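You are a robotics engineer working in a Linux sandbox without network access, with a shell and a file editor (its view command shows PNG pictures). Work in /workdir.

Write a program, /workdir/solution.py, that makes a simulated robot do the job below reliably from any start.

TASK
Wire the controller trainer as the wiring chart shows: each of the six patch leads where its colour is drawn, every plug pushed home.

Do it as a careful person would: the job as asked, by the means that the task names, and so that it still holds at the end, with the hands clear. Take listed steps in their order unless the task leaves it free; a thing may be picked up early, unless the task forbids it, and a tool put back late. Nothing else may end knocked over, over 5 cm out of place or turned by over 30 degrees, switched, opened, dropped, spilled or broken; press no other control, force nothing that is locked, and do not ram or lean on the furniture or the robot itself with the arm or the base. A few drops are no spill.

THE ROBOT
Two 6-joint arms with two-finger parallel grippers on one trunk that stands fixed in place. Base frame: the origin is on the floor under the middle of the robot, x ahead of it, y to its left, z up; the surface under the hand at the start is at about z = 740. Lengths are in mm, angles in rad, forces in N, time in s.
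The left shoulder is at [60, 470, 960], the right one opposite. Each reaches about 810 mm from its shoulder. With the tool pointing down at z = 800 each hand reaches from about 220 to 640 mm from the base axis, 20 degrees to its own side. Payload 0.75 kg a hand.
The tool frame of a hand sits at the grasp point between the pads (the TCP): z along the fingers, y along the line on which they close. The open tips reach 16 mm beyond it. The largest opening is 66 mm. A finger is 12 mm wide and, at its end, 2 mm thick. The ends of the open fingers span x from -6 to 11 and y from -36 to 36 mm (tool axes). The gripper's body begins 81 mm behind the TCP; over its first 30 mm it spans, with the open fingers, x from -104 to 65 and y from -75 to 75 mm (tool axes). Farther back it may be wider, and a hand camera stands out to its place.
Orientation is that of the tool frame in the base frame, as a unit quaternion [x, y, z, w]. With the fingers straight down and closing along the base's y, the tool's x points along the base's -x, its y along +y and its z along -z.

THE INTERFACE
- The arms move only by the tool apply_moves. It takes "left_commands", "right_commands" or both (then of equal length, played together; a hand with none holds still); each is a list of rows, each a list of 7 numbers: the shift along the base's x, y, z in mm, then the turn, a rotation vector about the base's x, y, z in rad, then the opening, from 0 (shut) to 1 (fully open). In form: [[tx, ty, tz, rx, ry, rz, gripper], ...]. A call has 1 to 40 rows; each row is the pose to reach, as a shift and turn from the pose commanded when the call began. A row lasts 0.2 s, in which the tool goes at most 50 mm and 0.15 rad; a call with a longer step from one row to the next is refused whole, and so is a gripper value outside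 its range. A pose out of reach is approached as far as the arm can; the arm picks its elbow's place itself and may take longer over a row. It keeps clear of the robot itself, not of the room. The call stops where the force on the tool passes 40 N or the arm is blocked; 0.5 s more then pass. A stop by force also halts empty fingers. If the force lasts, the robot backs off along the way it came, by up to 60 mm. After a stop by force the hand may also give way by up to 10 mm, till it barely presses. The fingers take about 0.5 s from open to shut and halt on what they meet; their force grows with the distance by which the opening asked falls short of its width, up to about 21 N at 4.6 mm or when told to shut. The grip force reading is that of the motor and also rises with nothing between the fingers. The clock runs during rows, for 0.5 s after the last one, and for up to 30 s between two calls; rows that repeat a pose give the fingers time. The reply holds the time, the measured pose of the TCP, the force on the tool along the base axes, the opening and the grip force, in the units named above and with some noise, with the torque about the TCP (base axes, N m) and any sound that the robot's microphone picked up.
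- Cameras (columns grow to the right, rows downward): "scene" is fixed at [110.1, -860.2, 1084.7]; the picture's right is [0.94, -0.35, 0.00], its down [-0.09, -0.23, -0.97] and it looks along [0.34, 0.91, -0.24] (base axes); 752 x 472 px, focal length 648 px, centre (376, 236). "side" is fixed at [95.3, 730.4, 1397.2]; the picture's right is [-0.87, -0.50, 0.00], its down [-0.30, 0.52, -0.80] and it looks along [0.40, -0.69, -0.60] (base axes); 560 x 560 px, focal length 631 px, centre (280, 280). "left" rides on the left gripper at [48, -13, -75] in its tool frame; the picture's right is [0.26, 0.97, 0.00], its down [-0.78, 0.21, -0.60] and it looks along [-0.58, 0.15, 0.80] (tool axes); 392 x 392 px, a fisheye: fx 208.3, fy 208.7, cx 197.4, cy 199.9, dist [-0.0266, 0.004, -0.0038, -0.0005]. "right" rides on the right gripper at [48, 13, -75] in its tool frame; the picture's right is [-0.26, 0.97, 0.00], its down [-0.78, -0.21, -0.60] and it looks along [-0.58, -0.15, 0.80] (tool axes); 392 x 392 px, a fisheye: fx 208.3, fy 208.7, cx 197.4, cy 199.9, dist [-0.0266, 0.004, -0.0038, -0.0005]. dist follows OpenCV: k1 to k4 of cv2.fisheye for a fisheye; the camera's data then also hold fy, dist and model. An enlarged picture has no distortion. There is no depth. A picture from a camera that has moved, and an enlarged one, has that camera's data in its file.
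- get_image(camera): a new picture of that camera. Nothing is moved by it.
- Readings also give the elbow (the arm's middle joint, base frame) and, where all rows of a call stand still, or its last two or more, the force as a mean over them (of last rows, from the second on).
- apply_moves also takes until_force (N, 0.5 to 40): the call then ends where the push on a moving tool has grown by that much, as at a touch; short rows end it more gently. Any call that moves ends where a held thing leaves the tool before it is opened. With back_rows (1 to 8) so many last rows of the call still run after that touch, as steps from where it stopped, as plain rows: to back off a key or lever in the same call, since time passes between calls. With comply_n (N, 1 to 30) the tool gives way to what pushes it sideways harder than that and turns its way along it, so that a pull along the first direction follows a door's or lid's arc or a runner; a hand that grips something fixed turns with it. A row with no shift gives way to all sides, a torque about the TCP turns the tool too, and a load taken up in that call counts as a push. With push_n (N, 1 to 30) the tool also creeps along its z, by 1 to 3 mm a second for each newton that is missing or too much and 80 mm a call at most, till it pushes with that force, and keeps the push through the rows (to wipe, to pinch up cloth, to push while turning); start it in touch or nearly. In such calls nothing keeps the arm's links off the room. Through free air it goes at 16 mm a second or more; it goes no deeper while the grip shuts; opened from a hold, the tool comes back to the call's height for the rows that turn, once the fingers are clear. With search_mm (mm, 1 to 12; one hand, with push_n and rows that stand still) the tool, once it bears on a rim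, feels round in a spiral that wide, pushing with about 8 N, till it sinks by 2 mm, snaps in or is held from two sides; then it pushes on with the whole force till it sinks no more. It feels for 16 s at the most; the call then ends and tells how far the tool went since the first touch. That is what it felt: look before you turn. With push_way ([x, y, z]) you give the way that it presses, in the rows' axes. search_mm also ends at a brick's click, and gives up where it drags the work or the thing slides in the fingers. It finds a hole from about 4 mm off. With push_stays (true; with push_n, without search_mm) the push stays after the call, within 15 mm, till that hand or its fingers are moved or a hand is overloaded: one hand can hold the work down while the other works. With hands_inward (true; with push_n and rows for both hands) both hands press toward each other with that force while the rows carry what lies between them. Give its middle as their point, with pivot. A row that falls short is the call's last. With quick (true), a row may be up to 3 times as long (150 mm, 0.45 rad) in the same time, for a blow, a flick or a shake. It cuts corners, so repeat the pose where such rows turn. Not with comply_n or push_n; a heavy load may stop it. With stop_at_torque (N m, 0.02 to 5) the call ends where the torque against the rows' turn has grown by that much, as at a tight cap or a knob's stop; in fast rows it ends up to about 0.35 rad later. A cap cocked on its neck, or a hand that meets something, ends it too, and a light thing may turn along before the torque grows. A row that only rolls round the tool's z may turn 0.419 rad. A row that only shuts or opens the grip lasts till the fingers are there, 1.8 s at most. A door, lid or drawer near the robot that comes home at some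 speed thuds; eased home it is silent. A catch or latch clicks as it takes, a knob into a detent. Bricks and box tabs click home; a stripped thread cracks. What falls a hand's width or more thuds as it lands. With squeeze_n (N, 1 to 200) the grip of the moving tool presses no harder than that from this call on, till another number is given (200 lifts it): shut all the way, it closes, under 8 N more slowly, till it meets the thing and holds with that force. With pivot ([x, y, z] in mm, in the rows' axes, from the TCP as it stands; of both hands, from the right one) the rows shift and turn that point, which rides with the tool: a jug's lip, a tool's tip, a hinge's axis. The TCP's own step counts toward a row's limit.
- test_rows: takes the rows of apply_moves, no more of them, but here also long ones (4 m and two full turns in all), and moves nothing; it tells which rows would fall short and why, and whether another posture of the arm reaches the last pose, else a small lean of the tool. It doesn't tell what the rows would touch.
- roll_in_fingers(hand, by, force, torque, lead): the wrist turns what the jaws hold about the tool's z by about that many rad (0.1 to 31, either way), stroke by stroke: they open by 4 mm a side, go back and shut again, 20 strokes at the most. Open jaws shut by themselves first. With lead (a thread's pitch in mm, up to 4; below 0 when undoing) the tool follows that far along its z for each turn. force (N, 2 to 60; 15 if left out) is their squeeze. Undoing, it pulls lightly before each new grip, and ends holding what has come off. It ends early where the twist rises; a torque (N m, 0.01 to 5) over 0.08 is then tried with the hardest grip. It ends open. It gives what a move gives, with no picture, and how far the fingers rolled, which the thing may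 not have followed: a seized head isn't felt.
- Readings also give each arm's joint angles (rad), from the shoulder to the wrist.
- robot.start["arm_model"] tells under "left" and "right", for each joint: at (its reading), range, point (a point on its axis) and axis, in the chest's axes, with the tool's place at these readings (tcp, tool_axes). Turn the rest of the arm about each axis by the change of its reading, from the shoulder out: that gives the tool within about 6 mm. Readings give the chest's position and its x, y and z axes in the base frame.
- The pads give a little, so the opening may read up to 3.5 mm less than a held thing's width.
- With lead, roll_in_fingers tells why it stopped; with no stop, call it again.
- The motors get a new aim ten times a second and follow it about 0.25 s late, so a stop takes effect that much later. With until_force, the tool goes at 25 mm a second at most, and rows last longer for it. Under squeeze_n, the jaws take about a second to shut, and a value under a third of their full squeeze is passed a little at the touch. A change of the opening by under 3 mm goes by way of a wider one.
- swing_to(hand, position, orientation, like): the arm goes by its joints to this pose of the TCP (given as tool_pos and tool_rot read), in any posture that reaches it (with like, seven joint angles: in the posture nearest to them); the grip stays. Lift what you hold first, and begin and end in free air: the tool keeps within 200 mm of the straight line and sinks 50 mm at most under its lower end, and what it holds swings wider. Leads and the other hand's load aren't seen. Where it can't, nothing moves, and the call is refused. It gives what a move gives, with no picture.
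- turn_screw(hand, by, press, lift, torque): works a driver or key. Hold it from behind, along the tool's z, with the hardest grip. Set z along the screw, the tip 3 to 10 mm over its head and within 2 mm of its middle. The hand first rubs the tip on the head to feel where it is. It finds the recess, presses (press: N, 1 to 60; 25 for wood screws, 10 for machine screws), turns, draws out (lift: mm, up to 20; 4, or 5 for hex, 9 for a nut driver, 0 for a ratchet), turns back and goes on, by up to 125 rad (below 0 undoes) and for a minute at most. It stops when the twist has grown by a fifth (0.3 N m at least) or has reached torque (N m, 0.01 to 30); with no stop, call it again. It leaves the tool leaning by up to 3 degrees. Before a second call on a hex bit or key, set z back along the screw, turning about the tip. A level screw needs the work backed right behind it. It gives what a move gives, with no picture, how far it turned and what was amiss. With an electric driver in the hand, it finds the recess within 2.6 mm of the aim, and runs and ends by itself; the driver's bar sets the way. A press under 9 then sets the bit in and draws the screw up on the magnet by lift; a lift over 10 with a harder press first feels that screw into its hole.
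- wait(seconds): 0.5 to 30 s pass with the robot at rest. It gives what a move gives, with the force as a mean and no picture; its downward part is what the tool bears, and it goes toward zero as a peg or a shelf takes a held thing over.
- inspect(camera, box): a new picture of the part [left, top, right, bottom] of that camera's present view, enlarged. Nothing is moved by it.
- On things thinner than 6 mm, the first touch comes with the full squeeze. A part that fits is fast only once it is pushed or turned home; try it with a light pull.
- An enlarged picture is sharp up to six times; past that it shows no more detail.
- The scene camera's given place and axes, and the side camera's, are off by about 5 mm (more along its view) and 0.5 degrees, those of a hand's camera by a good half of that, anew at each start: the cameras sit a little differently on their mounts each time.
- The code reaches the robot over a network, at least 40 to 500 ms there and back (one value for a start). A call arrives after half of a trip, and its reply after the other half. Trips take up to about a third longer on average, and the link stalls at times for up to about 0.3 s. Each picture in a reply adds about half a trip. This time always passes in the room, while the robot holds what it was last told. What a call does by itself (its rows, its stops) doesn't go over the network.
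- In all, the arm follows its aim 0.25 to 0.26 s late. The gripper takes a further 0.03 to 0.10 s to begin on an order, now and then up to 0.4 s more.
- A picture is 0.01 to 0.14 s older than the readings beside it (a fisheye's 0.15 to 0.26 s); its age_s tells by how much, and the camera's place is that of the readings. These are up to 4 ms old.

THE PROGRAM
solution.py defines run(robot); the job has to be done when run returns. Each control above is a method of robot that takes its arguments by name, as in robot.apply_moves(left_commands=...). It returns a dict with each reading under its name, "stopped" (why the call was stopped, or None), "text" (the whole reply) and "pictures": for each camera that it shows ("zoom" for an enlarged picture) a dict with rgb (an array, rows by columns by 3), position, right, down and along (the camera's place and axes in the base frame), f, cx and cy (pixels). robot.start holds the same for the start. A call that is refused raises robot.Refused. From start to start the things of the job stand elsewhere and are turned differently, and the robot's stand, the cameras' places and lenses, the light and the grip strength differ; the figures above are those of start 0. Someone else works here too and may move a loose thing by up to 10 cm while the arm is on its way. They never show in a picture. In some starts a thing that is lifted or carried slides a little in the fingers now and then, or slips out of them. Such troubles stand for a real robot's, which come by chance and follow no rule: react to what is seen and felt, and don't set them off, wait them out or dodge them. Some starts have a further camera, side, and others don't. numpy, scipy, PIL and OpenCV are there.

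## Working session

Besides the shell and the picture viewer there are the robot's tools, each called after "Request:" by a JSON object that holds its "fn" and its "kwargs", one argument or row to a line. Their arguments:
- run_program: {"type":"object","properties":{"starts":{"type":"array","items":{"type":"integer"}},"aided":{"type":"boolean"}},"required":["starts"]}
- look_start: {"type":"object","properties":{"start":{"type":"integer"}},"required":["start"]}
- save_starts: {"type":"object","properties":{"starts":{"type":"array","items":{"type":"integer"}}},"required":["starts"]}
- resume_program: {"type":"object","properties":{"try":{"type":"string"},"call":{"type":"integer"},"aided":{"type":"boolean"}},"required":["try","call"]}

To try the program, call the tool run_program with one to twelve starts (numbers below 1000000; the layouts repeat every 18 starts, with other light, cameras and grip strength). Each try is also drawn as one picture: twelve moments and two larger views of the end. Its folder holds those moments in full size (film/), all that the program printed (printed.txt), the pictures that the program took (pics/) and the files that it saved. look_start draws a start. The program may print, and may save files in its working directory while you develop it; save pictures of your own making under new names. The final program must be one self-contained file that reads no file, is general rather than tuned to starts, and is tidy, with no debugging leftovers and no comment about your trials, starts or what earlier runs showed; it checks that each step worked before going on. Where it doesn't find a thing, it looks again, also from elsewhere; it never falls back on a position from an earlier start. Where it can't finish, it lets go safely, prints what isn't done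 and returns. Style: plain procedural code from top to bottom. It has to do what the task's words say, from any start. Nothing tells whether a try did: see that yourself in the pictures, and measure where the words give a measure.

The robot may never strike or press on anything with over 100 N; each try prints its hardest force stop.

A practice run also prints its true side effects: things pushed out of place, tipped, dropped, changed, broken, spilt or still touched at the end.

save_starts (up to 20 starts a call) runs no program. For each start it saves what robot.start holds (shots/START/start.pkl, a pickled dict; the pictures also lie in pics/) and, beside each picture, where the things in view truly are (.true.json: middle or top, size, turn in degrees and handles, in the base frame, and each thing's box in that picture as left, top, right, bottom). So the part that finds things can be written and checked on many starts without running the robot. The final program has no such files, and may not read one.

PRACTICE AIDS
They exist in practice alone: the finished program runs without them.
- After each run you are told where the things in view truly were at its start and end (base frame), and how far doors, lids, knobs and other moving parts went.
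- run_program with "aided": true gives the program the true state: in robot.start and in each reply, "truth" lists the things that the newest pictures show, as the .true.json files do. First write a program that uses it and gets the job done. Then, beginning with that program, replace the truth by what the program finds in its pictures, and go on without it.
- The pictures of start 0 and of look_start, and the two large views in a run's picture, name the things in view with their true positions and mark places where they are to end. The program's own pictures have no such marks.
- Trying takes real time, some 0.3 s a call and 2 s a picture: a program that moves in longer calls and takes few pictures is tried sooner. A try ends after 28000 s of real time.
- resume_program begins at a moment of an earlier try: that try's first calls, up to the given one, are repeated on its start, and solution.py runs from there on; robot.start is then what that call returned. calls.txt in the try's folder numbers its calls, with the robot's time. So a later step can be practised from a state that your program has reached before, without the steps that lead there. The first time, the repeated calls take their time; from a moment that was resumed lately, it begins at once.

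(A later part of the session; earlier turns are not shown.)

```bash
cd /workdir/dev; cat p1.py
```

```text
"""Wires the controller trainer with six patch leads, as its wiring chart shows."""
import functools
import itertools
from typing import NamedTuple

import cv2
import numpy as np
from scipy.optimize import least_squares, linear_sum_assignment
from scipy.spatial import KDTree
from scipy.spatial.transform import Rotation

UP = np.array([0.0, 0.0, 1.0])
FLAT = np.array([1.0, 1.0, 0.0])
SIDE = {"left": 1, "right": -1}
OTHER = {"left": "right", "right": "left"}
OPENING = 66.0

JOINT_LOW = np.array([-1.9, -1.7, 0.45, -2.95, 0.2, -2.95])
JOINT_HIGH = np.array([1.9, 1.17, 3.0, 2.95, 2.13, 2.95])
FRICTION = np.array([0.002, 0.015, 0.005, 0.002, 0.002, 0.002])  # lag of each joint behind its aim
STIFFNESS = np.array([250, 215, 480, 63, 250, 10])  # N m for each rad that a joint is held off its aim
UPPER_ARM, ELBOW_BEND, FOREARM, HAND_LENGTH = 305.85, 0.196, 300.0, 199.7
FINGER = ((-3, 9, 2.5, 16), (-9, 14, 7, -2), (-14, 18, 12, -18), (-19, 23, 17, -35), (-28, 31, 21, -58),
          (-22, 22, 21, -75))  # sections: least x, greatest x, thickness, z
TIPS = 20  # so many of the hand's points lie on the ends of the fingers

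TABLE_Z, TRAINER_HEIGHT = 740.0, 50.0
TRAINER_MIDDLE, TRAINER_HALF = np.array([6.5, 0, -25]), np.array([94.5, 134, 25])
RING = 9.0
# Sockets in the panel's frame: the far row from left to right, then the near row.
SOCKETS = np.array([[x, (2.5 - column) * 42, 0] for x in (46.0, -46.0) for column in range(6)])
CHART_SCALE, CHART_LEAN = 1.03, np.radians(60)
CHART_MIDDLE, CHART_HALF = np.array([-14, 0, -10]), np.array([158, 218, 14])  # the sheet, from its drawing

PLUG = np.array([(0, 0.7), (2, 1.6), (13.99, 1.6), (14, 5.2), (15, 6.05), (44, 6.05), (47, 3.8), (57, 2.6)])  # radius by length
PIN = 14  # how deep a plug's tip is in the panel when it is home
WOOD = (0.14, -0.24, 2.4)  # tints of the table
# The leads against the wood: red less green, blue less green, least and greatest lightness.
COLOURS = {"red": (0.75, 0.13, -0.6, 0.3), "blue": (-0.52, 0.72, -0.6, 0.3), "yellow": (0.05, -0.82, -0.5, 0.4),
           "black": (-0.11, 0.15, -2, -0.3), "white": (-0.12, 0.15, 0.08, 2), "green": (-0.78, -0.23, -0.6, 0.3)}
PAD, GRIP_AT = np.array([0.4, 0, 11]), 35  # where the pads grip: in the tool frame, and from the plug's tip
READY_ANGLE = np.radians(51)  # between the fingers and the pin
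READY_ANGLES = READY_ANGLE + np.radians([-15, -10, -5, 0, 5, 11])
GRASP_GAP, RELEASE_GAP = 26.0, 23.0
SLACK = 235  # how far from its seated plug a lead's other end can lie undisturbed
TRAIL = 290  # how far a loose plug trails behind the carried end of its lead
LANE = -145  # where a lead is drawn past the trainer's front, in the panel's frame
DETOURS = ((0, 0), (0, -60), (50, 0), (0, 60), (0, -120), (50, 60), (110, 0), (-40, 0), (110, -80), (110, 80), (-80, 0),
           (-80, 60), (180, 0))  # of a path: upward, and away from the robot
STEP = 1.5  # mm for each pixel of a top view
TIME_LIMIT = 2300

state = {}
#DEBUG
def log(*a, **k):
    if state.get('logger'): state['logger'](*a, **k)
#END


# ---------------------------------------------------------------- geometry

def length(v):
    return np.sqrt(np.square(v).sum(-1))


def unit(v):
    return np.asarray(v, float) / (length(v)[..., None] + 1e-12)


def turn(vector):
    return cv2.Rodrigues(np.array(vector, float))[0]


def turn_of(matrix):
    return Rotation.from_matrix(matrix).as_rotvec()


def turn_onto(a, b):
    """The least turn that takes direction a to direction b."""
    normal = np.cross(a, b)
    return turn(unit(normal) * np.arctan2(length(normal), a @ b))


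def about_z(a):
    c, s = np.cos(a), np.sin(a)
    return np.array([[c, -s, 0], [s, c, 0], [0, 0, 1]])


def about_y(a):
    c, s = np.cos(a), np.sin(a)
    return np.array([[c, 0, s], [0, 1, 0], [-s, 0, c]])


def wrap(a):
    return (a + np.pi) % (2 * np.pi) - np.pi


def heading(v):
    return np.arctan2(v[1], v[0])


def box_distance(points, half):
    outside = np.abs(points) - half
    return length(np.maximum(outside, 0)) + np.minimum(outside.max(-1), 0)


# ---------------------------------------------------------------- the arms

def shoulder(hand):
    return np.array([60.0, 470.0 * SIDE[hand], 960.0])


def arm_links(hand, q):
    """Elbow, wrist and tool axes at these joint angles."""
    s = -SIDE[hand]
    waist = about_z(s * q[0])
    elbow = shoulder(hand) + UPPER_ARM * (waist @ about_y(q[1] + ELBOW_BEND))[:, 2]
    forearm = waist @ about_y(q[1] + q[2])
    axes = forearm @ about_z(s * q[3]) @ about_y(q[4]) @ about_z(s * q[5])
    return elbow, elbow + FOREARM * forearm[:, 2], axes


def forward(hand, q):
    _, wrist, axes = arm_links(hand, q)
    return wrist + HAND_LENGTH * axes[:, 2], axes


def arm_angles(hand, point, lever):
    """The angles of waist, shoulder and elbow that bring the end of a lever on the forearm to a point, or near it."""
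    d, link = point - shoulder(hand), np.hypot(lever[0], lever[2])
    out = np.sqrt(max(d[0] ** 2 + d[1] ** 2 - lever[1] ** 2, 1))
    span = np.clip(np.hypot(out, d[2]), abs(UPPER_ARM - link) + 50, UPPER_ARM + link - 0.1)
    lift = np.arccos((UPPER_ARM ** 2 + span ** 2 - link ** 2) / (2 * UPPER_ARM * span))
    bend = np.arccos((UPPER_ARM ** 2 + link ** 2 - span ** 2) / (2 * UPPER_ARM * link))
    return np.array([SIDE[hand] * (np.arctan2(lever[1], out) - heading(d)), np.arctan2(out, d[2]) - lift - ELBOW_BEND,
                     np.pi - bend + ELBOW_BEND - np.arctan2(lever[0], lever[2])])


def inverse(hand, place, axes, like=None):
    """Joint angles for a tool pose, or as near as the arm reaches: with the wrist bent forward, or nearest to like."""
    s = -SIDE[hand]
    q = arm_angles(hand, place - HAND_LENGTH * axes[:, 2], FOREARM * UP)
    m = (about_z(s * q[0]) @ about_y(q[1] + q[2])).T @ axes
    wrist = np.array([s * np.arctan2(m[1, 2], m[0, 2]), np.arccos(np.clip(m[2, 2], -1, 1)),
                      s * np.arctan2(m[2, 1], -m[2, 0])])
    if like is not None:
        options = [like[3:] + wrap(w - like[3:]) for w in (wrist, wrist * [1, -1, 1] + [np.pi, 0, np.pi])]
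        wrist = min(options, key=lambda w: np.abs(w - like[3:]).sum())
    return np.r_[q, wrist]


def with_wrist(hand, place, wrist):
    """Joint angles that bring the tool to a place, or near it, with the wrist's three joints as given."""
    lever = FOREARM * UP + HAND_LENGTH * (about_z(-SIDE[hand] * wrist[0]) @ about_y(wrist[1]))[:, 2]
    return np.r_[np.clip(arm_angles(hand, place, lever), JOINT_LOW[:3], JOINT_HIGH[:3]), wrist]


def joint_room(q):
    """How far these joint angles stay inside the range in which the arm works well."""
    bent_back = q[4] * np.sin(min(np.pi - abs(q[3]), np.pi / 2))  # distance from where the forearm's roll ends
    return min(np.minimum(q - JOINT_LOW, JOINT_HIGH - q).min(), bent_back - 0.13)


def read_pose(hand):
    reading = state["reading"]
    return np.array(reading[hand + "_tool_pos"]), Rotation.from_quat(reading[hand + "_tool_rot"]).as_matrix()


def read_joints(hand):
    return inverse(hand, *read_pose(hand), np.delete(state["reading"][hand + "_joint angles"], 2))


def joints(hand):
    """The joint angles as they truly are, by the calibration."""
    return read_joints(hand) + state["offsets"][hand][:6]


def pose(hand):
    return forward(hand, joints(hand))


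def width(hand):
    return state["reading"][hand + "_gripper_width"]


# ---------------------------------------------------------------- keeping clear

@functools.cache
def hand_points(hand, gap):
    """Points on the outside of the hand, in its tool frame, from the fingertips back."""
    sections = np.vstack([np.linspace(a, b, 4, endpoint=False) for a, b in zip(FINGER, FINGER[1:])])
    fingers = [(x, side * (gap / 2 + thick), z) for x0, x1, thick, z in sections for x in (x0, x1) for side in (1, -1)]
    rail = [(x, y, z) for x, z in ((-23, -77), (0, -77), (20, -77), (-23, -110), (20, -110)) for y in range(-75, 76, 15)]
    bracket = [(x, y, z) for x, z in ((-103, -93), (-118, -123), (-85, -102), (-66, -112), (-40, -105)) for y in (-21, 0, 21)]
    lens = [(x, y - 13 * SIDE[hand], z) for x, z in ((63, -83), (56, -70), (40, -75), (54, -95)) for y in (-13, 0, 13)]
    wrist = itertools.product((-35, 35), (-35, 35), (-140, -200))
    return np.array([*fingers, *rail, *bracket, *lens, *wrist], float)


def free_space(points):
    """Distance of points from the trainer, its seated plugs, the chart and the robot's own stand."""
    middle, axes = state["panel"]
    local = (points - middle) @ axes
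    plugs = box_distance(local - SOCKETS[list(state["seated"]), None], [0, 0, 48]) - 6
    shoulders = [length((points - shoulder(hand)) * FLAT) - 100 + np.clip(points[:, 2] - 1000, 0, 50) for hand in SIDE]
    middle, axes, half = state["chart"]
    return np.min([box_distance(local - TRAINER_MIDDLE, TRAINER_HALF), *plugs, box_distance((points - middle) @ axes, half),
                   box_distance(points - [-25, 0, 735], [200, 900, 100]), *shoulders], axis=0)


def table_z():
    return state["panel"][0][2] - TRAINER_HEIGHT


def arm_points(hand, q, gap):
    """Points on the hand and along the forearm at these joint angles."""
    elbow, wrist, axes = arm_links(hand, q)
    return wrist + (hand_points(hand, gap) + HAND_LENGTH * UP) @ axes.T, np.linspace(wrist, elbow, 8)[:4]


def clearance(hand, q, gap, skip=0):
    """How far the arm stays from everything known. The hand's first points are skipped, twice as many for the table."""
    points, forearm = arm_points(hand, q, gap)
    return min(free_space(points[skip:]).min(), points[2 * skip:, 2].min() - table_z(), free_space(forearm).min() - 40)


def among_arches(hand, q, gap):
    """How deep the hand reaches into the room where the cables of seated plugs may arch."""
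    middle, axes = state["panel"]
    local = (arm_points(hand, q, gap)[0] - middle) @ axes
    return max([0] + [55 - box_distance(local - SOCKETS[socket], [0, 0, 75]).min() for socket in state["seated"]])


def climb(hand, q, level):
    """Joint angles that lead straight up to a level. The tool keeps its lean as far as the wrist allows."""
    (place, axes), path = forward(hand, q), [q]
    for z in np.linspace(place[2], level, int((level - place[2]) / 20) + 2)[1:] if level > place[2] else []:
        wrist = inverse(hand, place * FLAT + z * UP, axes, path[-1])[3:]
        free = joint_room(np.r_[0, 0, 1, wrist]) > min(0, joint_room(q)) - 0.03
        path.append(with_wrist(hand, place * FLAT + z * UP, wrist if free else path[-1][3:]))
        axes = axes if free else forward(hand, path[-1])[1]
    return path


def plan_path(hand, goal, height, via):
    """Joint angles that lead up to a clear height, across by way of some points, and down to the goal."""
    start, gap = joints(hand), state["gap"][hand]
    needed = min(25, clearance(hand, start, gap) - 2, clearance(hand, goal, gap) - 2)
    brush = max(among_arches(hand, start, gap), among_arches(hand, goal, gap)) + 5
    level = max(height, min(forward(hand, q)[0][2] for q in (start, goal)))
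    best = np.inf, None
    for rise, bow in DETOURS:
        up, down = (climb(hand, q, level + rise) for q in (start, goal))
        first, last = forward(hand, up[-1])[0], forward(hand, down[-1])[0]
        points = np.array([first, *(np.add(via, [bow / 3, 0, rise]) if len(via) else [(first + last) / 2 + [bow, 0, 0]]), last])
        done = np.cumsum(np.r_[0, length(np.diff(points, axis=0)) + 1])[:, None]
        stations = np.c_[points, up[-1][3:] + (down[-1] - up[-1])[3:] * done / done[-1]]
        route = [point for a, b in zip(stations, stations[1:])
                 for point in np.linspace(a, b, int(max(length((b - a)[:3]) / 30, length((b - a)[3:]) / 0.16)) + 2)[1:]]
        path = up[1:] + [with_wrist(hand, point[:3], point[3:]) for point in route[:-1]] + down[::-1]
        fault = max(5 * max(0, needed - clearance(hand, q, gap)) + max(0, among_arches(hand, q, gap) - brush) for q in path)
        best = min(best, (fault + abs(rise) / 20, path), key=lambda option: option[0])
        if not fault:
            break
    if best[0] > 10: state['note'].append(f'joint path {best[0]:.0f}' + str([(forward(hand, q)[0].round().astype(int).tolist(), round(clearance(hand, q, gap)), round(clearance(hand, q, gap, 0) - free_space(arm_points(hand, q, gap)[1]).min() + 40), round(among_arches(hand, q, gap))) for q in [max(best[1], key=lambda q: 5 * max(0, needed - clearance(hand, q, gap)) + max(0, among_arches(hand, q, gap) - brush))]]).replace(' ', ''))#DBG
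    return np.array(best[1])


# ---------------------------------------------------------------- moving

def send(hand, aims, base=None, **options):
    """Plays tool poses, counted from the last aim or else from the pose that is read; tells whether all of them ran."""
    base = base or read_pose(hand)
    for first in range(0, len(aims), 40):
        part = aims[first:first + 40]
        rows = [np.r_[place - base[0], turn_of(axes @ base[1].T), state["gap"][hand] / OPENING].tolist()
                for place, axes in part]
        state["reading"] = state["robot"].apply_moves(**{hand + "_commands": rows}, **options)
        state["heard"] += state["reading"].get("heard", "")
        if state["reading"]["stopped"]:
            state["stirred"] |= not options
            return False
        base = part[-1]
    return True


def follow(hand, path, **options):
    """Runs through joint angles. Each joint is led by its friction, and let off at the end."""
    path = np.vstack([joints(hand), path]) - state["offsets"][hand][:6]
    led = path[1:] + FRICTION * np.clip(np.diff(path, axis=0) / 0.0005, -1, 1)
    corners = [path[0], *led, led[-1], led[-1], led[-1], path[-1]]
    aims = []
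    for a, b in zip(corners, corners[1:]):
        for steps in itertools.count(1):
            poses = [forward(hand, q) for q in np.linspace(a, b, steps + 1)]
            if all(length(p[0] - n[0]) < 45 and length(turn_of(p[1] @ n[1].T)) < 0.145 for p, n in zip(poses, poses[1:])):
                break
        aims += poses[1:]
    send(hand, aims, **options)


def glide(hand, place, axes=None, step=15.0, **options):
    """Moves the tool along a straight line; tells by how much it falls short."""
    p0, a0 = pose(hand)
    swing = np.zeros(3) if axes is None else turn_of(axes @ a0.T)
    path = [joints(hand)]
    for t in np.linspace(0, 1, int(length(place - p0) / step) + 2)[1:]:
        path.append(inverse(hand, p0 + t * (place - p0), turn(t * swing) @ a0, path[-1]))
    follow(hand, path[1:], **options)
    return length(pose(hand)[0] - place)


def press(hand, forces):
    """Pushes straight down with the pads, or pulls up, with one force after the other till a plug snaps in or comes out.

    The joints are soft, so each is aimed beyond its place by as much as its share of the load asks.
    """
    start, last = read_joints(hand), read_pose(hand)
    place, axes = last
    torques = np.array([(place + axes @ PAD - p - a @ PAD)[2] for p, a in (forward(hand, start + step) for step in np.eye(6) / 1000)])
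    state["heard"] = ""
    for force in (*forces, 0):
        if not force or "snap" not in state["heard"] and read_pose(hand)[0][2] < place[2] + PIN:
            q = inverse(hand, place * FLAT + read_pose(hand)[0] * UP, axes, start)
            aim = q + force * torques / STIFFNESS + FRICTION * np.clip(5 * force * torques, -1, 1)
            steps = np.linspace(inverse(hand, *last, start), aim, 3)[[1, 2, 2]]
            last = forward(hand, aim) if send(hand, [forward(hand, step) for step in steps], last) else read_pose(hand)
            state['note'].append((force, (read_pose(hand)[0] - place).round(1).tolist()))#DBG


def travel(hand, goal, height, via=()):
    """Takes the arm through free air to these joint angles; tells whether it got there."""
    for attempt in range(3):
        follow(hand, plan_path(hand, goal, height, () if attempt else via))
        (place, axes), (wanted, wanted_axes) = pose(hand), forward(hand, goal)
        if length(place - wanted) < 30 and length(turn_of(axes @ wanted_axes.T)) < 0.15:
            return True
    return False


def set_gap(hand, gap):
    state["gap"][hand] = gap
    send(hand, [read_pose(hand)] * 2)


def park(hand):
    """Takes a hand out of the way, high up before its own shoulder."""
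    goal = inverse(hand, shoulder(hand) + [270, -20 * SIDE[hand], 60], about_y(np.pi))
    if length(pose(hand)[0] - forward(hand, goal)[0]) > 40:
        travel(hand, goal, table_z() + 220)


# ---------------------------------------------------------------- pictures

def mount(hand, shift):
    """Place and axes (as columns: right, down, along) of a hand's camera in its tool frame."""
    swing = about_z(np.radians(-15 * SIDE[hand]))
    return swing @ [50.0, 0, -75] + shift, swing @ about_y(-0.6435) @ about_z(np.pi / 2)


def camera_pose(hand, read, offsets):
    place, axes = forward(hand, read + offsets[:6])
    eye, camera = mount(hand, offsets[6:])
    return place + axes @ eye, axes @ camera


def look(hand, points):
    """An enlarged picture from the hand's camera that just takes in these points."""
    place, axes = camera_pose(hand, read_joints(hand), state["offsets"][hand])
    centre, focus, size = state["lens"][hand]
    d = unit((points - place) @ axes)
    pixels = centre + focus * np.minimum(np.arccos(d[:, 2:]), 0.75) * unit(d[:, :2])
    half = np.clip(np.ptp(pixels, axis=0).max() / 2, size / 12, size / 3.6)
    middle = np.clip((pixels.min(0) + pixels.max(0)) / 2, half + size / 9, size - half - size / 9)
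    picture = state["robot"].inspect(camera=hand, box=[int(v) for v in np.r_[middle - half, middle + half]])
    picture = picture["pictures"]["zoom"]
    return dict(hand=hand, read=read_joints(hand), gap=width(hand), place=place, axes=axes, rgb=picture["rgb"],
                f=picture["f"], centre=np.array([picture["cx"], picture["cy"]]))


def around(point, radius):
    """Points on a level circle."""
    angles = np.arange(8) * np.pi / 4
    return point + radius * np.c_[np.cos(angles), np.sin(angles), 0 * angles]


def view_poses(hand, target, distance, slants=(0, 0.25, 0.5, 0.75)):
    """Joint angles from which the hand's camera looks down on a point, the handiest first."""
    eye, camera = mount(hand, 0)
    sight = camera @ unit([0, -0.22, 1])
    away = unit((target - shoulder(hand)) * FLAT)
    now, options = joints(hand), []
    for slant, spin in itertools.product(slants, np.arange(16) * np.pi / 8):
        line = np.sin(slant) * away - np.cos(slant) * UP
        axes = turn(line * spin) @ turn_onto(sight, line)
        q = inverse(hand, target - distance * line - axes @ eye, axes)
        if joint_room(q) > 0.1 and clearance(hand, q, OPENING) > 60:
            options.append((8 * slant + np.abs(q - now) @ [1, 1, 1, 0.5, 0.5, 0.5], q))
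    return [q for _, q in sorted(options, key=lambda option: option[0])]


def project(view, points):
    p = (points - view["place"]) @ view["axes"]
    return view["centre"] + view["f"] * p[..., :2] / np.maximum(p[..., 2:], 1e-3)


def rays(view, pixels):
    flat = (pixels - view["centre"]) / view["f"]
    return unit(np.concatenate([flat, np.ones_like(flat[..., :1])], -1) @ view["axes"].T)


def sample(image, pixels):
    """Image values at a two-dimensional array of pixel places."""
    p = np.clip(pixels - 0.5, -5, 5000).astype(np.float32)
    return cv2.remap(image, p[..., 0], p[..., 1], cv2.INTER_LINEAR)
```

```bash
cd /workdir/dev; cat p6.py
```

```text
from p5 import *
#CUT


# ---------------------------------------------------------------- handling plugs

def holding(hand):
    return 9.5 < width(hand) < 12.6


def in_room(hand, held):
    """A held plug's pose in the room, from its pose in the tool frame."""
    place, axes = pose(hand)
    return place + axes @ held[0], axes @ held[1]


def in_hand(hand, plug):
    """A plug's pose in the tool frame, centred between the pads."""
    place, axes = pose(hand)
    return (plug[0] - place) @ axes * [1, 0, 1], unit(plug[1] @ axes * [1, 0, 1])


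def lower(hand, place, axes):
    """Comes straight down to a pose, so that the fingertips just bear on what may be under them. Stops at an obstacle."""
    for _ in range(3):
        short = glide(hand, place + 7 * UP, axes, step=6)
        state['note'].append(round(short, 1))#DBG
        if short > 8:
            return
        if length((pose(hand)[0] - place) * FLAT) < 1.7:
            break
    for _ in range(3):
        short = glide(hand, place - 2 * UP, axes, step=4)
        state['note'].append(round(short, 1))#DBG
        if short > 8 or pose(hand)[0][2] - place[2] < 1.5 or state["reading"][hand + "_ft_force"][2] > 4:
            return


def withdraw(hand):
    """Opens the fingers a little and draws them away from a plug."""
    if not state["gap"][hand]:
        set_gap(hand, np.clip(round(width(hand)) + 12, RELEASE_GAP, 35))
    place, axes = pose(hand)
    way = way_out(hand, place, axes, state["gap"][hand])
    glide(hand, place + 40 * (UP if way is None else way) + 12 * UP, step=10)


def pick(hand, plug, grasp):
    """Picks up a loose plug; gives its pose in the tool frame, or None."""
    state["failed"].append((hand, grasp, body(plug)))
    make_room(hand, body(plug))
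    place, axes = grasp_pose(plug, grasp)
    way = way_out(hand, place, axes, grasp_gap(grasp))
    set_gap(hand, grasp_gap(grasp))
    if not travel(hand, inverse(hand, place + 65 * way, axes), table_z() + 160):
        return None
    for back in (45, 26):
        short = glide(hand, place + back * way, axes, step=8)
        plug = confirm_plug(hand, state["colour"], plug, True) or plug
        grasp = best_grasp(hand, plug, *grasp[:2], 0.2)[1]
        if short > 15 or not grasp:
            log('regrasp None', short)
            withdraw(hand)
            return None
        place, axes = grasp_pose(plug, grasp)
        way = way_out(hand, place, axes, grasp_gap(grasp))
    if grasp_gap(grasp) != state["gap"][hand]:
        set_gap(hand, grasp_gap(grasp))
    lower(hand, place, axes)
    error = pose(hand)[0] - place
    log('down', error @ about_z(heading(plug[1])), np.degrees(turn_of(axes.T @ pose(hand)[1])), state["reading"][hand + "_ft_force"], 'grasp', np.degrees(grasp[:4]).round(), grasp.shift, 'pinch', pinches(plug, place, axes))
    if length(error) < 7:
        set_gap(hand, 0)
        place, axes = pose(hand)
        above = place[2] - floor_height(plug, axes, grasp_gap(grasp))
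        tip, pin = swung(plug, grasp.skew, grasp.shift)
        held = in_hand(hand, (tip + UP * (above if above < 2 and not grasp.roll else 0), pin))
        log('grip', width(hand), held[0], np.degrees(np.arctan2(held[1][0], held[1][2])).round())
        if holding(hand):
            glide(hand, place + 55 * UP)
        if holding(hand):
            state["failed"].pop()
            return held
    log('lost', width(hand))
    state["stirred"] = True
    withdraw(hand)
    return None


def see_held(hand, held, known):
    """Measures how a plug sits in the fingers; None if it can't be made out. A known pose is kept unless it clearly changed."""
    place, axes = pose(hand)
    tip, pin = in_room(hand, held)
    for radius, slides, pitches in ((24, (0, 4, -4), (0,)), (38, (0, 6, -6, 12, -12), (0, 0.2, -0.2, 0.4, -0.4))):
        view = look(hand, around(tip - 12 * pin, radius))
        starts = [(tip + aside * axes[:, 1], pin) for aside in (2.5, -2.5)]
        starts += [(tip - GRIP_AT * pin + (GRIP_AT + slide) * way, way) for slide in slides for pitch in pitches
                   for way in [turn(pitch * axes[:, 1]) @ pin]]
        share, *kept = fit_plug(view, tip, pin, last=30, reaches=(0.7, 0.7), firm=(2, 2))
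        options = [(share + 0.25 * known, *kept)] + [fit_plug(view, *start, last=30, firm=(0.4, 0.3)) for start in starts]
        share, *plug = max(options, key=lambda option: option[0])
        log('held', round(options[0][0] - .25 * known, 2), round(max(o[0] for o in options[1:]), 2), (plug[0] - place) @ axes, np.degrees(np.arctan2(plug[1] @ axes[:, 0], plug[1] @ axes[:, 2])).round(1), np.degrees(plug[1] @ axes[:, 1]).round(1), radius, view=view, plug=plug)
        if share > 0.6:
            return (plug[0] - place) @ axes, plug[1] @ axes
    return None


def lay_down(hand, held, plug, grasp, via):
    """Lays a held plug down at a pose; gives the pose in which it was left."""
    make_room(hand, body(plug))
    place, axes = grasp_pose(plug, Grasp(*grasp[:2]))
    if travel(hand, inverse(hand, place + 40 * UP, axes), table_z() + 110, via) and holding(hand):
        glide(hand, place + 3 * UP, axes, step=8)
    laid = in_room(hand, held)
    log('laid', width(hand), body(laid))
    withdraw(hand)
    state["tried"].append(plug)
    return laid[0] * FLAT + UP * rest_level(body(laid)), unit(laid[1] * FLAT)


def sighted_place(socket):
    """Where a socket is, as the hand's camera saw the panel last."""
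    middle, axes = state["sighted"]
    return middle + axes @ SOCKETS[socket]


def see_socket(hand, socket, reach):
    """Looks at the panel round a socket; tells whether it could be made out."""
    view = look(hand, around(sighted_place(socket), reach))
    middle, axes, shares = fit_rings(view, *state["sighted"], reaches=(5, 3, 2) if reach > 60 else (3, 2, 1.5), stiff=0.05)
    log('socket', shares[socket].round(2), shares.sum().round(1), middle + axes @ SOCKETS[socket] - socket_place(socket), np.degrees(turn_of(axes @ state['panel'][1].T)), view=view, panel=(middle, axes))
    if shares[socket] < 0.3 and shares.sum() < 1.5:
        return False
    state["sighted"] = middle, axes
    return True


def approach(hand, held, socket, bearing):
    """Brings a held plug down toward its socket, looking at both; gives the plug's pose in the fingers, or None."""
    state["sighted"], seen = state["panel"], False
    for height, reach in ((45, 90), (22, 45)):
        if held and holding(hand):
            glide(hand, *upright_pose(held, sighted_place(socket) + height * UP, bearing), step=8)
            seen |= see_socket(hand, socket, reach)
            held = see_held(hand, held, True)
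    state["stirred"] |= length((sighted_place(socket) - socket_place(socket)) * FLAT) > 4
    return held if seen else None


def hover(hand, held, socket, bearing):
    """Brings a held plug's tip to just over the middle of its socket; tells whether it got there."""
    error = np.zeros(3)
    for height, damping in ((8, 0), (5, 0.2), (4, 0.5), (4, 0.6), (4, 0.6)):
        glide(hand, *upright_pose(held, sighted_place(socket) + height * UP + damping * error * FLAT, bearing), step=8)
        if height > 6:
            see_socket(hand, socket, 45)
        error = in_room(hand, held)[0] - sighted_place(socket)
        log('aim', height, error @ about_z(bearing))
        if length(error * FLAT) < 0.8 and error[2] < 9:
            break
    return holding(hand) and length(error * FLAT) < 3


def true_tip(hand, held, socket):
    """From a plug that stands on the panel: by how much its tip is off what the picture alone suggests, in the tool frame."""
    eye, tip = camera_pose(hand, read_joints(hand), state["offsets"][hand])[0], in_room(hand, held)[0]
    normal = state["sighted"][1][:, 2]
    beyond = (sighted_place(socket) - tip) @ normal / (unit(tip - eye) @ normal)
    log('contact', round(beyond, 1), tip + beyond * unit(tip - eye) - sighted_place(socket))
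    return np.clip(beyond, -7, 7) * unit(tip - eye) @ pose(hand)[1]


def seat(hand, held, socket, bearing):
    """Sets a plug on its socket and presses it till it snaps home. After a miss it sees where the tip stands, and aims anew."""
    drift = state["drift"][hand]
    for force, aside in ((7, 0), (8, 0), (10, 0), (10, 1.8), (10, -1.8)):
        aimed = held[0] + drift + aside * np.cross(held[1], [0, 1, 0]), held[1]
        if not hover(hand, aimed, socket, bearing):
            break
        glide(hand, pose(hand)[0] - UP * (in_room(hand, aimed)[0] - sighted_place(socket) + 4), step=4)
        state['note'].append(((in_room(hand, aimed)[0] - sighted_place(socket)) @ about_z(bearing)).round(1).tolist())#DBG
        press(hand, [force])
        entered = (sighted_place(socket) - in_room(hand, aimed)[0])[2] > 5.5
        if entered and "snap" not in state["heard"]:
            press(hand, [13, 17, 21, 25])
        log('peck', 'SNAP' if 'snap' in state['heard'] else 'jam' if entered else 'miss', (in_room(hand, aimed)[0] - sighted_place(socket)) @ about_z(bearing), width(hand), 'drift', drift)
        if "snap" in state["heard"]:
            state["drift"][hand] = (state["drift"][hand] + drift) / 2
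            return True
        if not entered and see_socket(hand, socket, 45):
            held = see_held(hand, held, True)
            if not held:
                break
            drift = true_tip(hand, held, socket)
        glide(hand, pose(hand)[0] + UP * (19 if entered else 9), step=6)
    return False


def plug_in(hand, held, socket):
    """Carries a held plug to its socket and pushes it home, from a second side if need be; tells whether it is in."""
    bearings = []
    while holding(hand) and len(bearings) < 2:
        held = see_held(hand, held, False)
        if not held or not 24 < (held[0] - PAD) @ held[1] < 44:
            break
        cost, bearing = best_bearing(hand, socket, held, 0.3, bearings)
        log('bearing', hand, socket, round(cost, 1), np.degrees(bearing).round())
        make_room(hand, socket_place(socket))
        above = inverse(hand, *upright_pose(held, socket_place(socket) + 70 * UP, bearing))
        if cost == np.inf or not travel(hand, above, table_z() + 160):
            break
        seen = approach(hand, held, socket, bearing)
        if seen and seat(hand, seen, socket, bearing):
            return True
        state["stirred"] = True
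        bearings.append(bearing)
        glide(hand, pose(hand)[0] + 55 * UP, step=8)
    return False


def unplug(hand, socket):
    """Pulls a seated plug out again; gives its pose in the tool frame, or None."""
    held, state["sighted"] = ready_hold(READY_ANGLE), state["panel"]
    cost, bearing = best_bearing(hand, socket, held, 0.3)
    place, axes = upright_pose(held, socket_place(socket) - PIN * UP, bearing)
    way = unit(UP / 3 - axes[:, 2])
    make_room(hand, place)
    set_gap(hand, GRASP_GAP)
    if cost == np.inf or not travel(hand, inverse(hand, place + 80 * way, axes), table_z() + 160):
        return None
    for back in (55, 28, 0, 0):
        place = upright_pose(held, sighted_place(socket) - PIN * UP, bearing)[0]
        short = glide(hand, place + back * way, axes, step=6)
        if back:
            see_socket(hand, socket, 35 + back)
    if short < 5:
        set_gap(hand, 0)
    log('unplug', socket, round(short, 1), width(hand))
    if holding(hand):
        state["loosened"].add(socket)
        press(hand, np.linspace(-12, -26, 10))
        log('unplugged', state['heard'], width(hand))
        if holding(hand) and pose(hand)[0][2] - place[2] > PIN:
            del state["seated"][socket]
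            glide(hand, place + 70 * UP, step=8)
    state["stirred"] = True
    if holding(hand) and socket not in state["seated"]:
        return held
    withdraw(hand)
    return None


# ---------------------------------------------------------------- the job

def carry(plug, partner, hand, grasp, place, held=None, via=()):
    """Takes a plug, which may be held already, to another place on the table."""
    log('move', hand, grasp and np.degrees(grasp[:4]).round(), place and body(place), place and np.degrees(heading(place[1])).round(), np.round(via).tolist())
    if not hand:
        state["failed"].append((None, None, body(plug)))
    held = hand and (held or pick(hand, plug, grasp))
    if held:
        laid = lay_down(hand, held, place, grasp, via)
        state["loose"][state["colour"]] = [laid] + ([dragged(partner, [*via, tail(laid)])] if partner else [])


def tow(plug, picks, sockets, held=None):
    """Draws a lead far out to one side, so that its other plug follows into the open, and lays it beside the trainer."""
    side, middle = SIDE[picks[0][1]], state["panel"][0]
    via = ([] if held else lane_route(body(plug), side, 300)) + [[max(middle[0] - 60, 400), middle[1] + side * 520, table_z() + 220]]
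    partner = middle * FLAT + [-125, side * 185, table_z() + 6], np.array([0, -side, 0])
    places = [option for option in places_to_plug_from(socket_costs(sockets[1]), socket_place(sockets[0]), partner)
              if side * on_panel(body(option[1]))[1] > TRAINER_HALF[1]]
    hand, grasp, place = plan_move(plug, picks, places)
    log('tow', hand)
    if held and not hand:
        _, hand, grasp = picks[0]
        place = min(places, key=lambda option: option[0])[1]
    carry(plug, partner, hand, grasp, place, held, via)


def fetch(plugs, sockets):
    """Brings a loose lead a step nearer to lying in the open on the side of its first socket."""
    taker = "left" if SOCKETS[sockets[0], 1] > 0 else "right"
    options = [(cost + 5 * (hand != taker) - SIDE[taker] * body(plug)[1] / 300, hand, index)
               for index, plug in enumerate(plugs) for cost, hand, _ in picks_of(plug)]
    if not options:
        state["tried"].append(plugs[0])
        return
    _, hand, index = min(options)
    plug, partner = plugs[index], plugs[1 - index] if len(plugs) > 1 else None
    picks = [option for option in picks_of(plug) if option[1] == hand]
    if hand == taker:
        tow(plug, picks, sockets)
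    else:
        hand, grasp, place = plan_move(plug, picks, places_to_hand_over(taker))
        via = lane_route(body(plug), SIDE[taker], SIDE[taker] * on_panel(body(place))[1]) if place else ()
        carry(plug, partner, hand, grasp, place, via=via)


def start_over(sockets):
    """Pulls out the one plug of a lead that is in, to draw its other plug from where it can't be found or picked up."""
    socket = next(socket for socket in sockets if socket in state["seated"])
    hand = "left" if SOCKETS[socket, 1] > 0 else "right"
    held = unplug(hand, socket)
    state.update(tried=[], failed=[])
    if held:
        tow((socket_place(socket), np.array([1.0, 0, 0])), [(0, hand, Grasp(READY_ANGLE, np.pi))], sockets, held)


def stuck(plug):
    """Whether a loose plug lies where it can't be picked up."""
    failures = sum(length(spot - body(plug)) < 25 for _, _, spot in state["failed"])
    return failures > 2 or min([np.inf] + [option[0] for option in picks_of(plug)]) > 14


def advance(colour, sockets):
    """Takes one step with a lead: plugs one end in, or lays it where it is easier to take."""
    empty = [socket for socket in sockets if socket not in state["seated"]]
    plugs = find_plugs(colour, len(empty))
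    state["picks"] = {}
    trouble = len(plugs) < len(empty) or any(map(stuck, plugs))
    if trouble: log('trouble', len(plugs), [stuck(p) for p in plugs])#DBG
    if len(empty) == 1 and (trouble or len(state["tried"]) > 5 or state["loosened"] & set(sockets) - set(empty)):
        return start_over(sockets)
    if not plugs:
        state["stirred"] = True
        return
    astray = any(on_panel(body(plug))[1] * np.sign(SOCKETS[sockets[0], 1]) < -20 for plug in plugs)
    if len(empty) == 2 and (trouble or astray) and len(state["tried"]) < 6:
        return fetch(plugs, sockets)
    socket, costs = empty[0], socket_costs(empty[0])
    anchor = socket_place(min(sockets, key=lambda socket: socket in empty))
    options = []
    for plug, partner in zip(plugs, plugs[::-1] if len(plugs) > 1 else [None]):
        strain = length((tail(partner) - anchor) * FLAT) - SLACK if partner else 0
        cramp = max(0, 40 - free_space(body(partner)[None])[0]) / 12 if partner else 0
        cost, hand, grasp = plan_direct(plug, costs)
        rank = min(cost, 20) + cramp + (10 + strain / 50 if strain > 0 else strain / 100)
        options.append((rank, cost, strain, hand, grasp, plug, partner))
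    _, cost, strain, hand, grasp, plug, partner = min(options, key=lambda option: option[0])
    log('plan', colour, socket, {h: round(float(costs[h, READY_ANGLE]), 1) for h in SIDE}, round(cost, 1), round(strain), hand, grasp and np.degrees(grasp[:4]).round())
    if strain > 0 and len(state["tried"]) < 5:
        move = plan_move(partner, picks_of(partner), places_to_plug_from(socket_costs(empty[1]), anchor, plug))
        if move[0]:
            return carry(partner, plug, *move)
    if cost > min(costs.values()) + 3 + len(state["tried"]):
        move = plan_move(plug, picks_of(plug), places_to_plug_from(costs, anchor, partner))
        if move[0] or not hand:
            return carry(plug, partner, *move)
    held = hand and pick(hand, plug, grasp)
    if not held:
        return
    if plug_in(hand, held, socket):
        state["seated"][socket] = colour
        state["loosened"].discard(socket)
        state["loose"][colour] = [partner] if partner else []
        state["tried"] = []
    elif holding(hand):
        place = plan_move(plug, [(0, hand, grasp)], places_to_plug_from(costs, anchor, partner))[2]
        return carry(plug, partner, hand, grasp, place or plug, held)
    withdraw(hand)


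def wire(colour, sockets):
    """Works at one lead till both its plugs are in."""
    state.update(colour=colour, tried=[], failed=[])
    for k in range(14):
        if state["stirred"]:
            check_trainer(np.array([0, 20 * np.sign(SOCKETS[sockets[0], 1]), 0]))
        if all(socket in state["seated"] for socket in sockets) or state["reading"]["time_s"] > TIME_LIMIT:
            break
        advance(colour, sockets)
        state['robot'].shot(f'{colour}{k}'); state['robot'].wait(seconds=0.5); state['robot'].snap(f'{colour} {k} {len(state["seated"])}')#DBG
    state["stirred"] = True


def wire_trainer():
    """Does the whole job; tells what is left undone."""
    if not (find_trainer() or find_trainer()):
        return ["the trainer was not found"]
    log('trainer', state['panel'][0])
    wiring = read_chart(min(SIDE, key=lambda hand: length(pose(hand)[0] - state["panel"][0])))
    if not wiring:
        return ["the wiring chart could not be read"]
    state['note'].clear()
    survey()
    state['wiring'] = wiring; state['robot'].wait(seconds=0.5); state['robot'].snap('surveyed')#DBG
    for _ in range(3):
        for colour in sorted(wiring, key=lambda colour: (abs(SOCKETS[wiring[colour][0], 1]), wiring[colour][0])):
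            if any(socket not in state["seated"] for socket in wiring[colour]):
                wire(colour, wiring[colour])
        seen = [check_trainer(np.array([0, 70 * side, 0])) for side in (1, -1)]
        if len(state["seated"]) == len(SOCKETS) or state["reading"]["time_s"] > TIME_LIMIT:
            break
    return ([f"no {colour} plug is in socket {socket + 1}" for colour in wiring for socket in wiring[colour]
             if socket not in state["seated"]]
            + ["the finished wiring could not be checked by eye"] * (not any(seen)))


def let_go(hand):
    """Puts down what a hand may still hold, and parks it."""
    if not state["gap"][hand]:
        place = pose(hand)[0]
        glide(hand, place * FLAT + UP * (rest_level(place) + 25), until_force=15)
        withdraw(hand)
    park(hand)


def run(robot):
    begin(robot)
    state['logger'] = robot.logger#DBG
    try:
        undone = wire_trainer()
    except robot.Refused as refusal:
        undone = [f"{len(SOCKETS) - len(state['seated'])} plugs, as the robot refused a move: {refusal}"]
    for hand in SIDE:
        let_go(hand)
    print("Not done: " + "; ".join(undone) if undone else "All six leads are plugged in as the chart shows.")
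```

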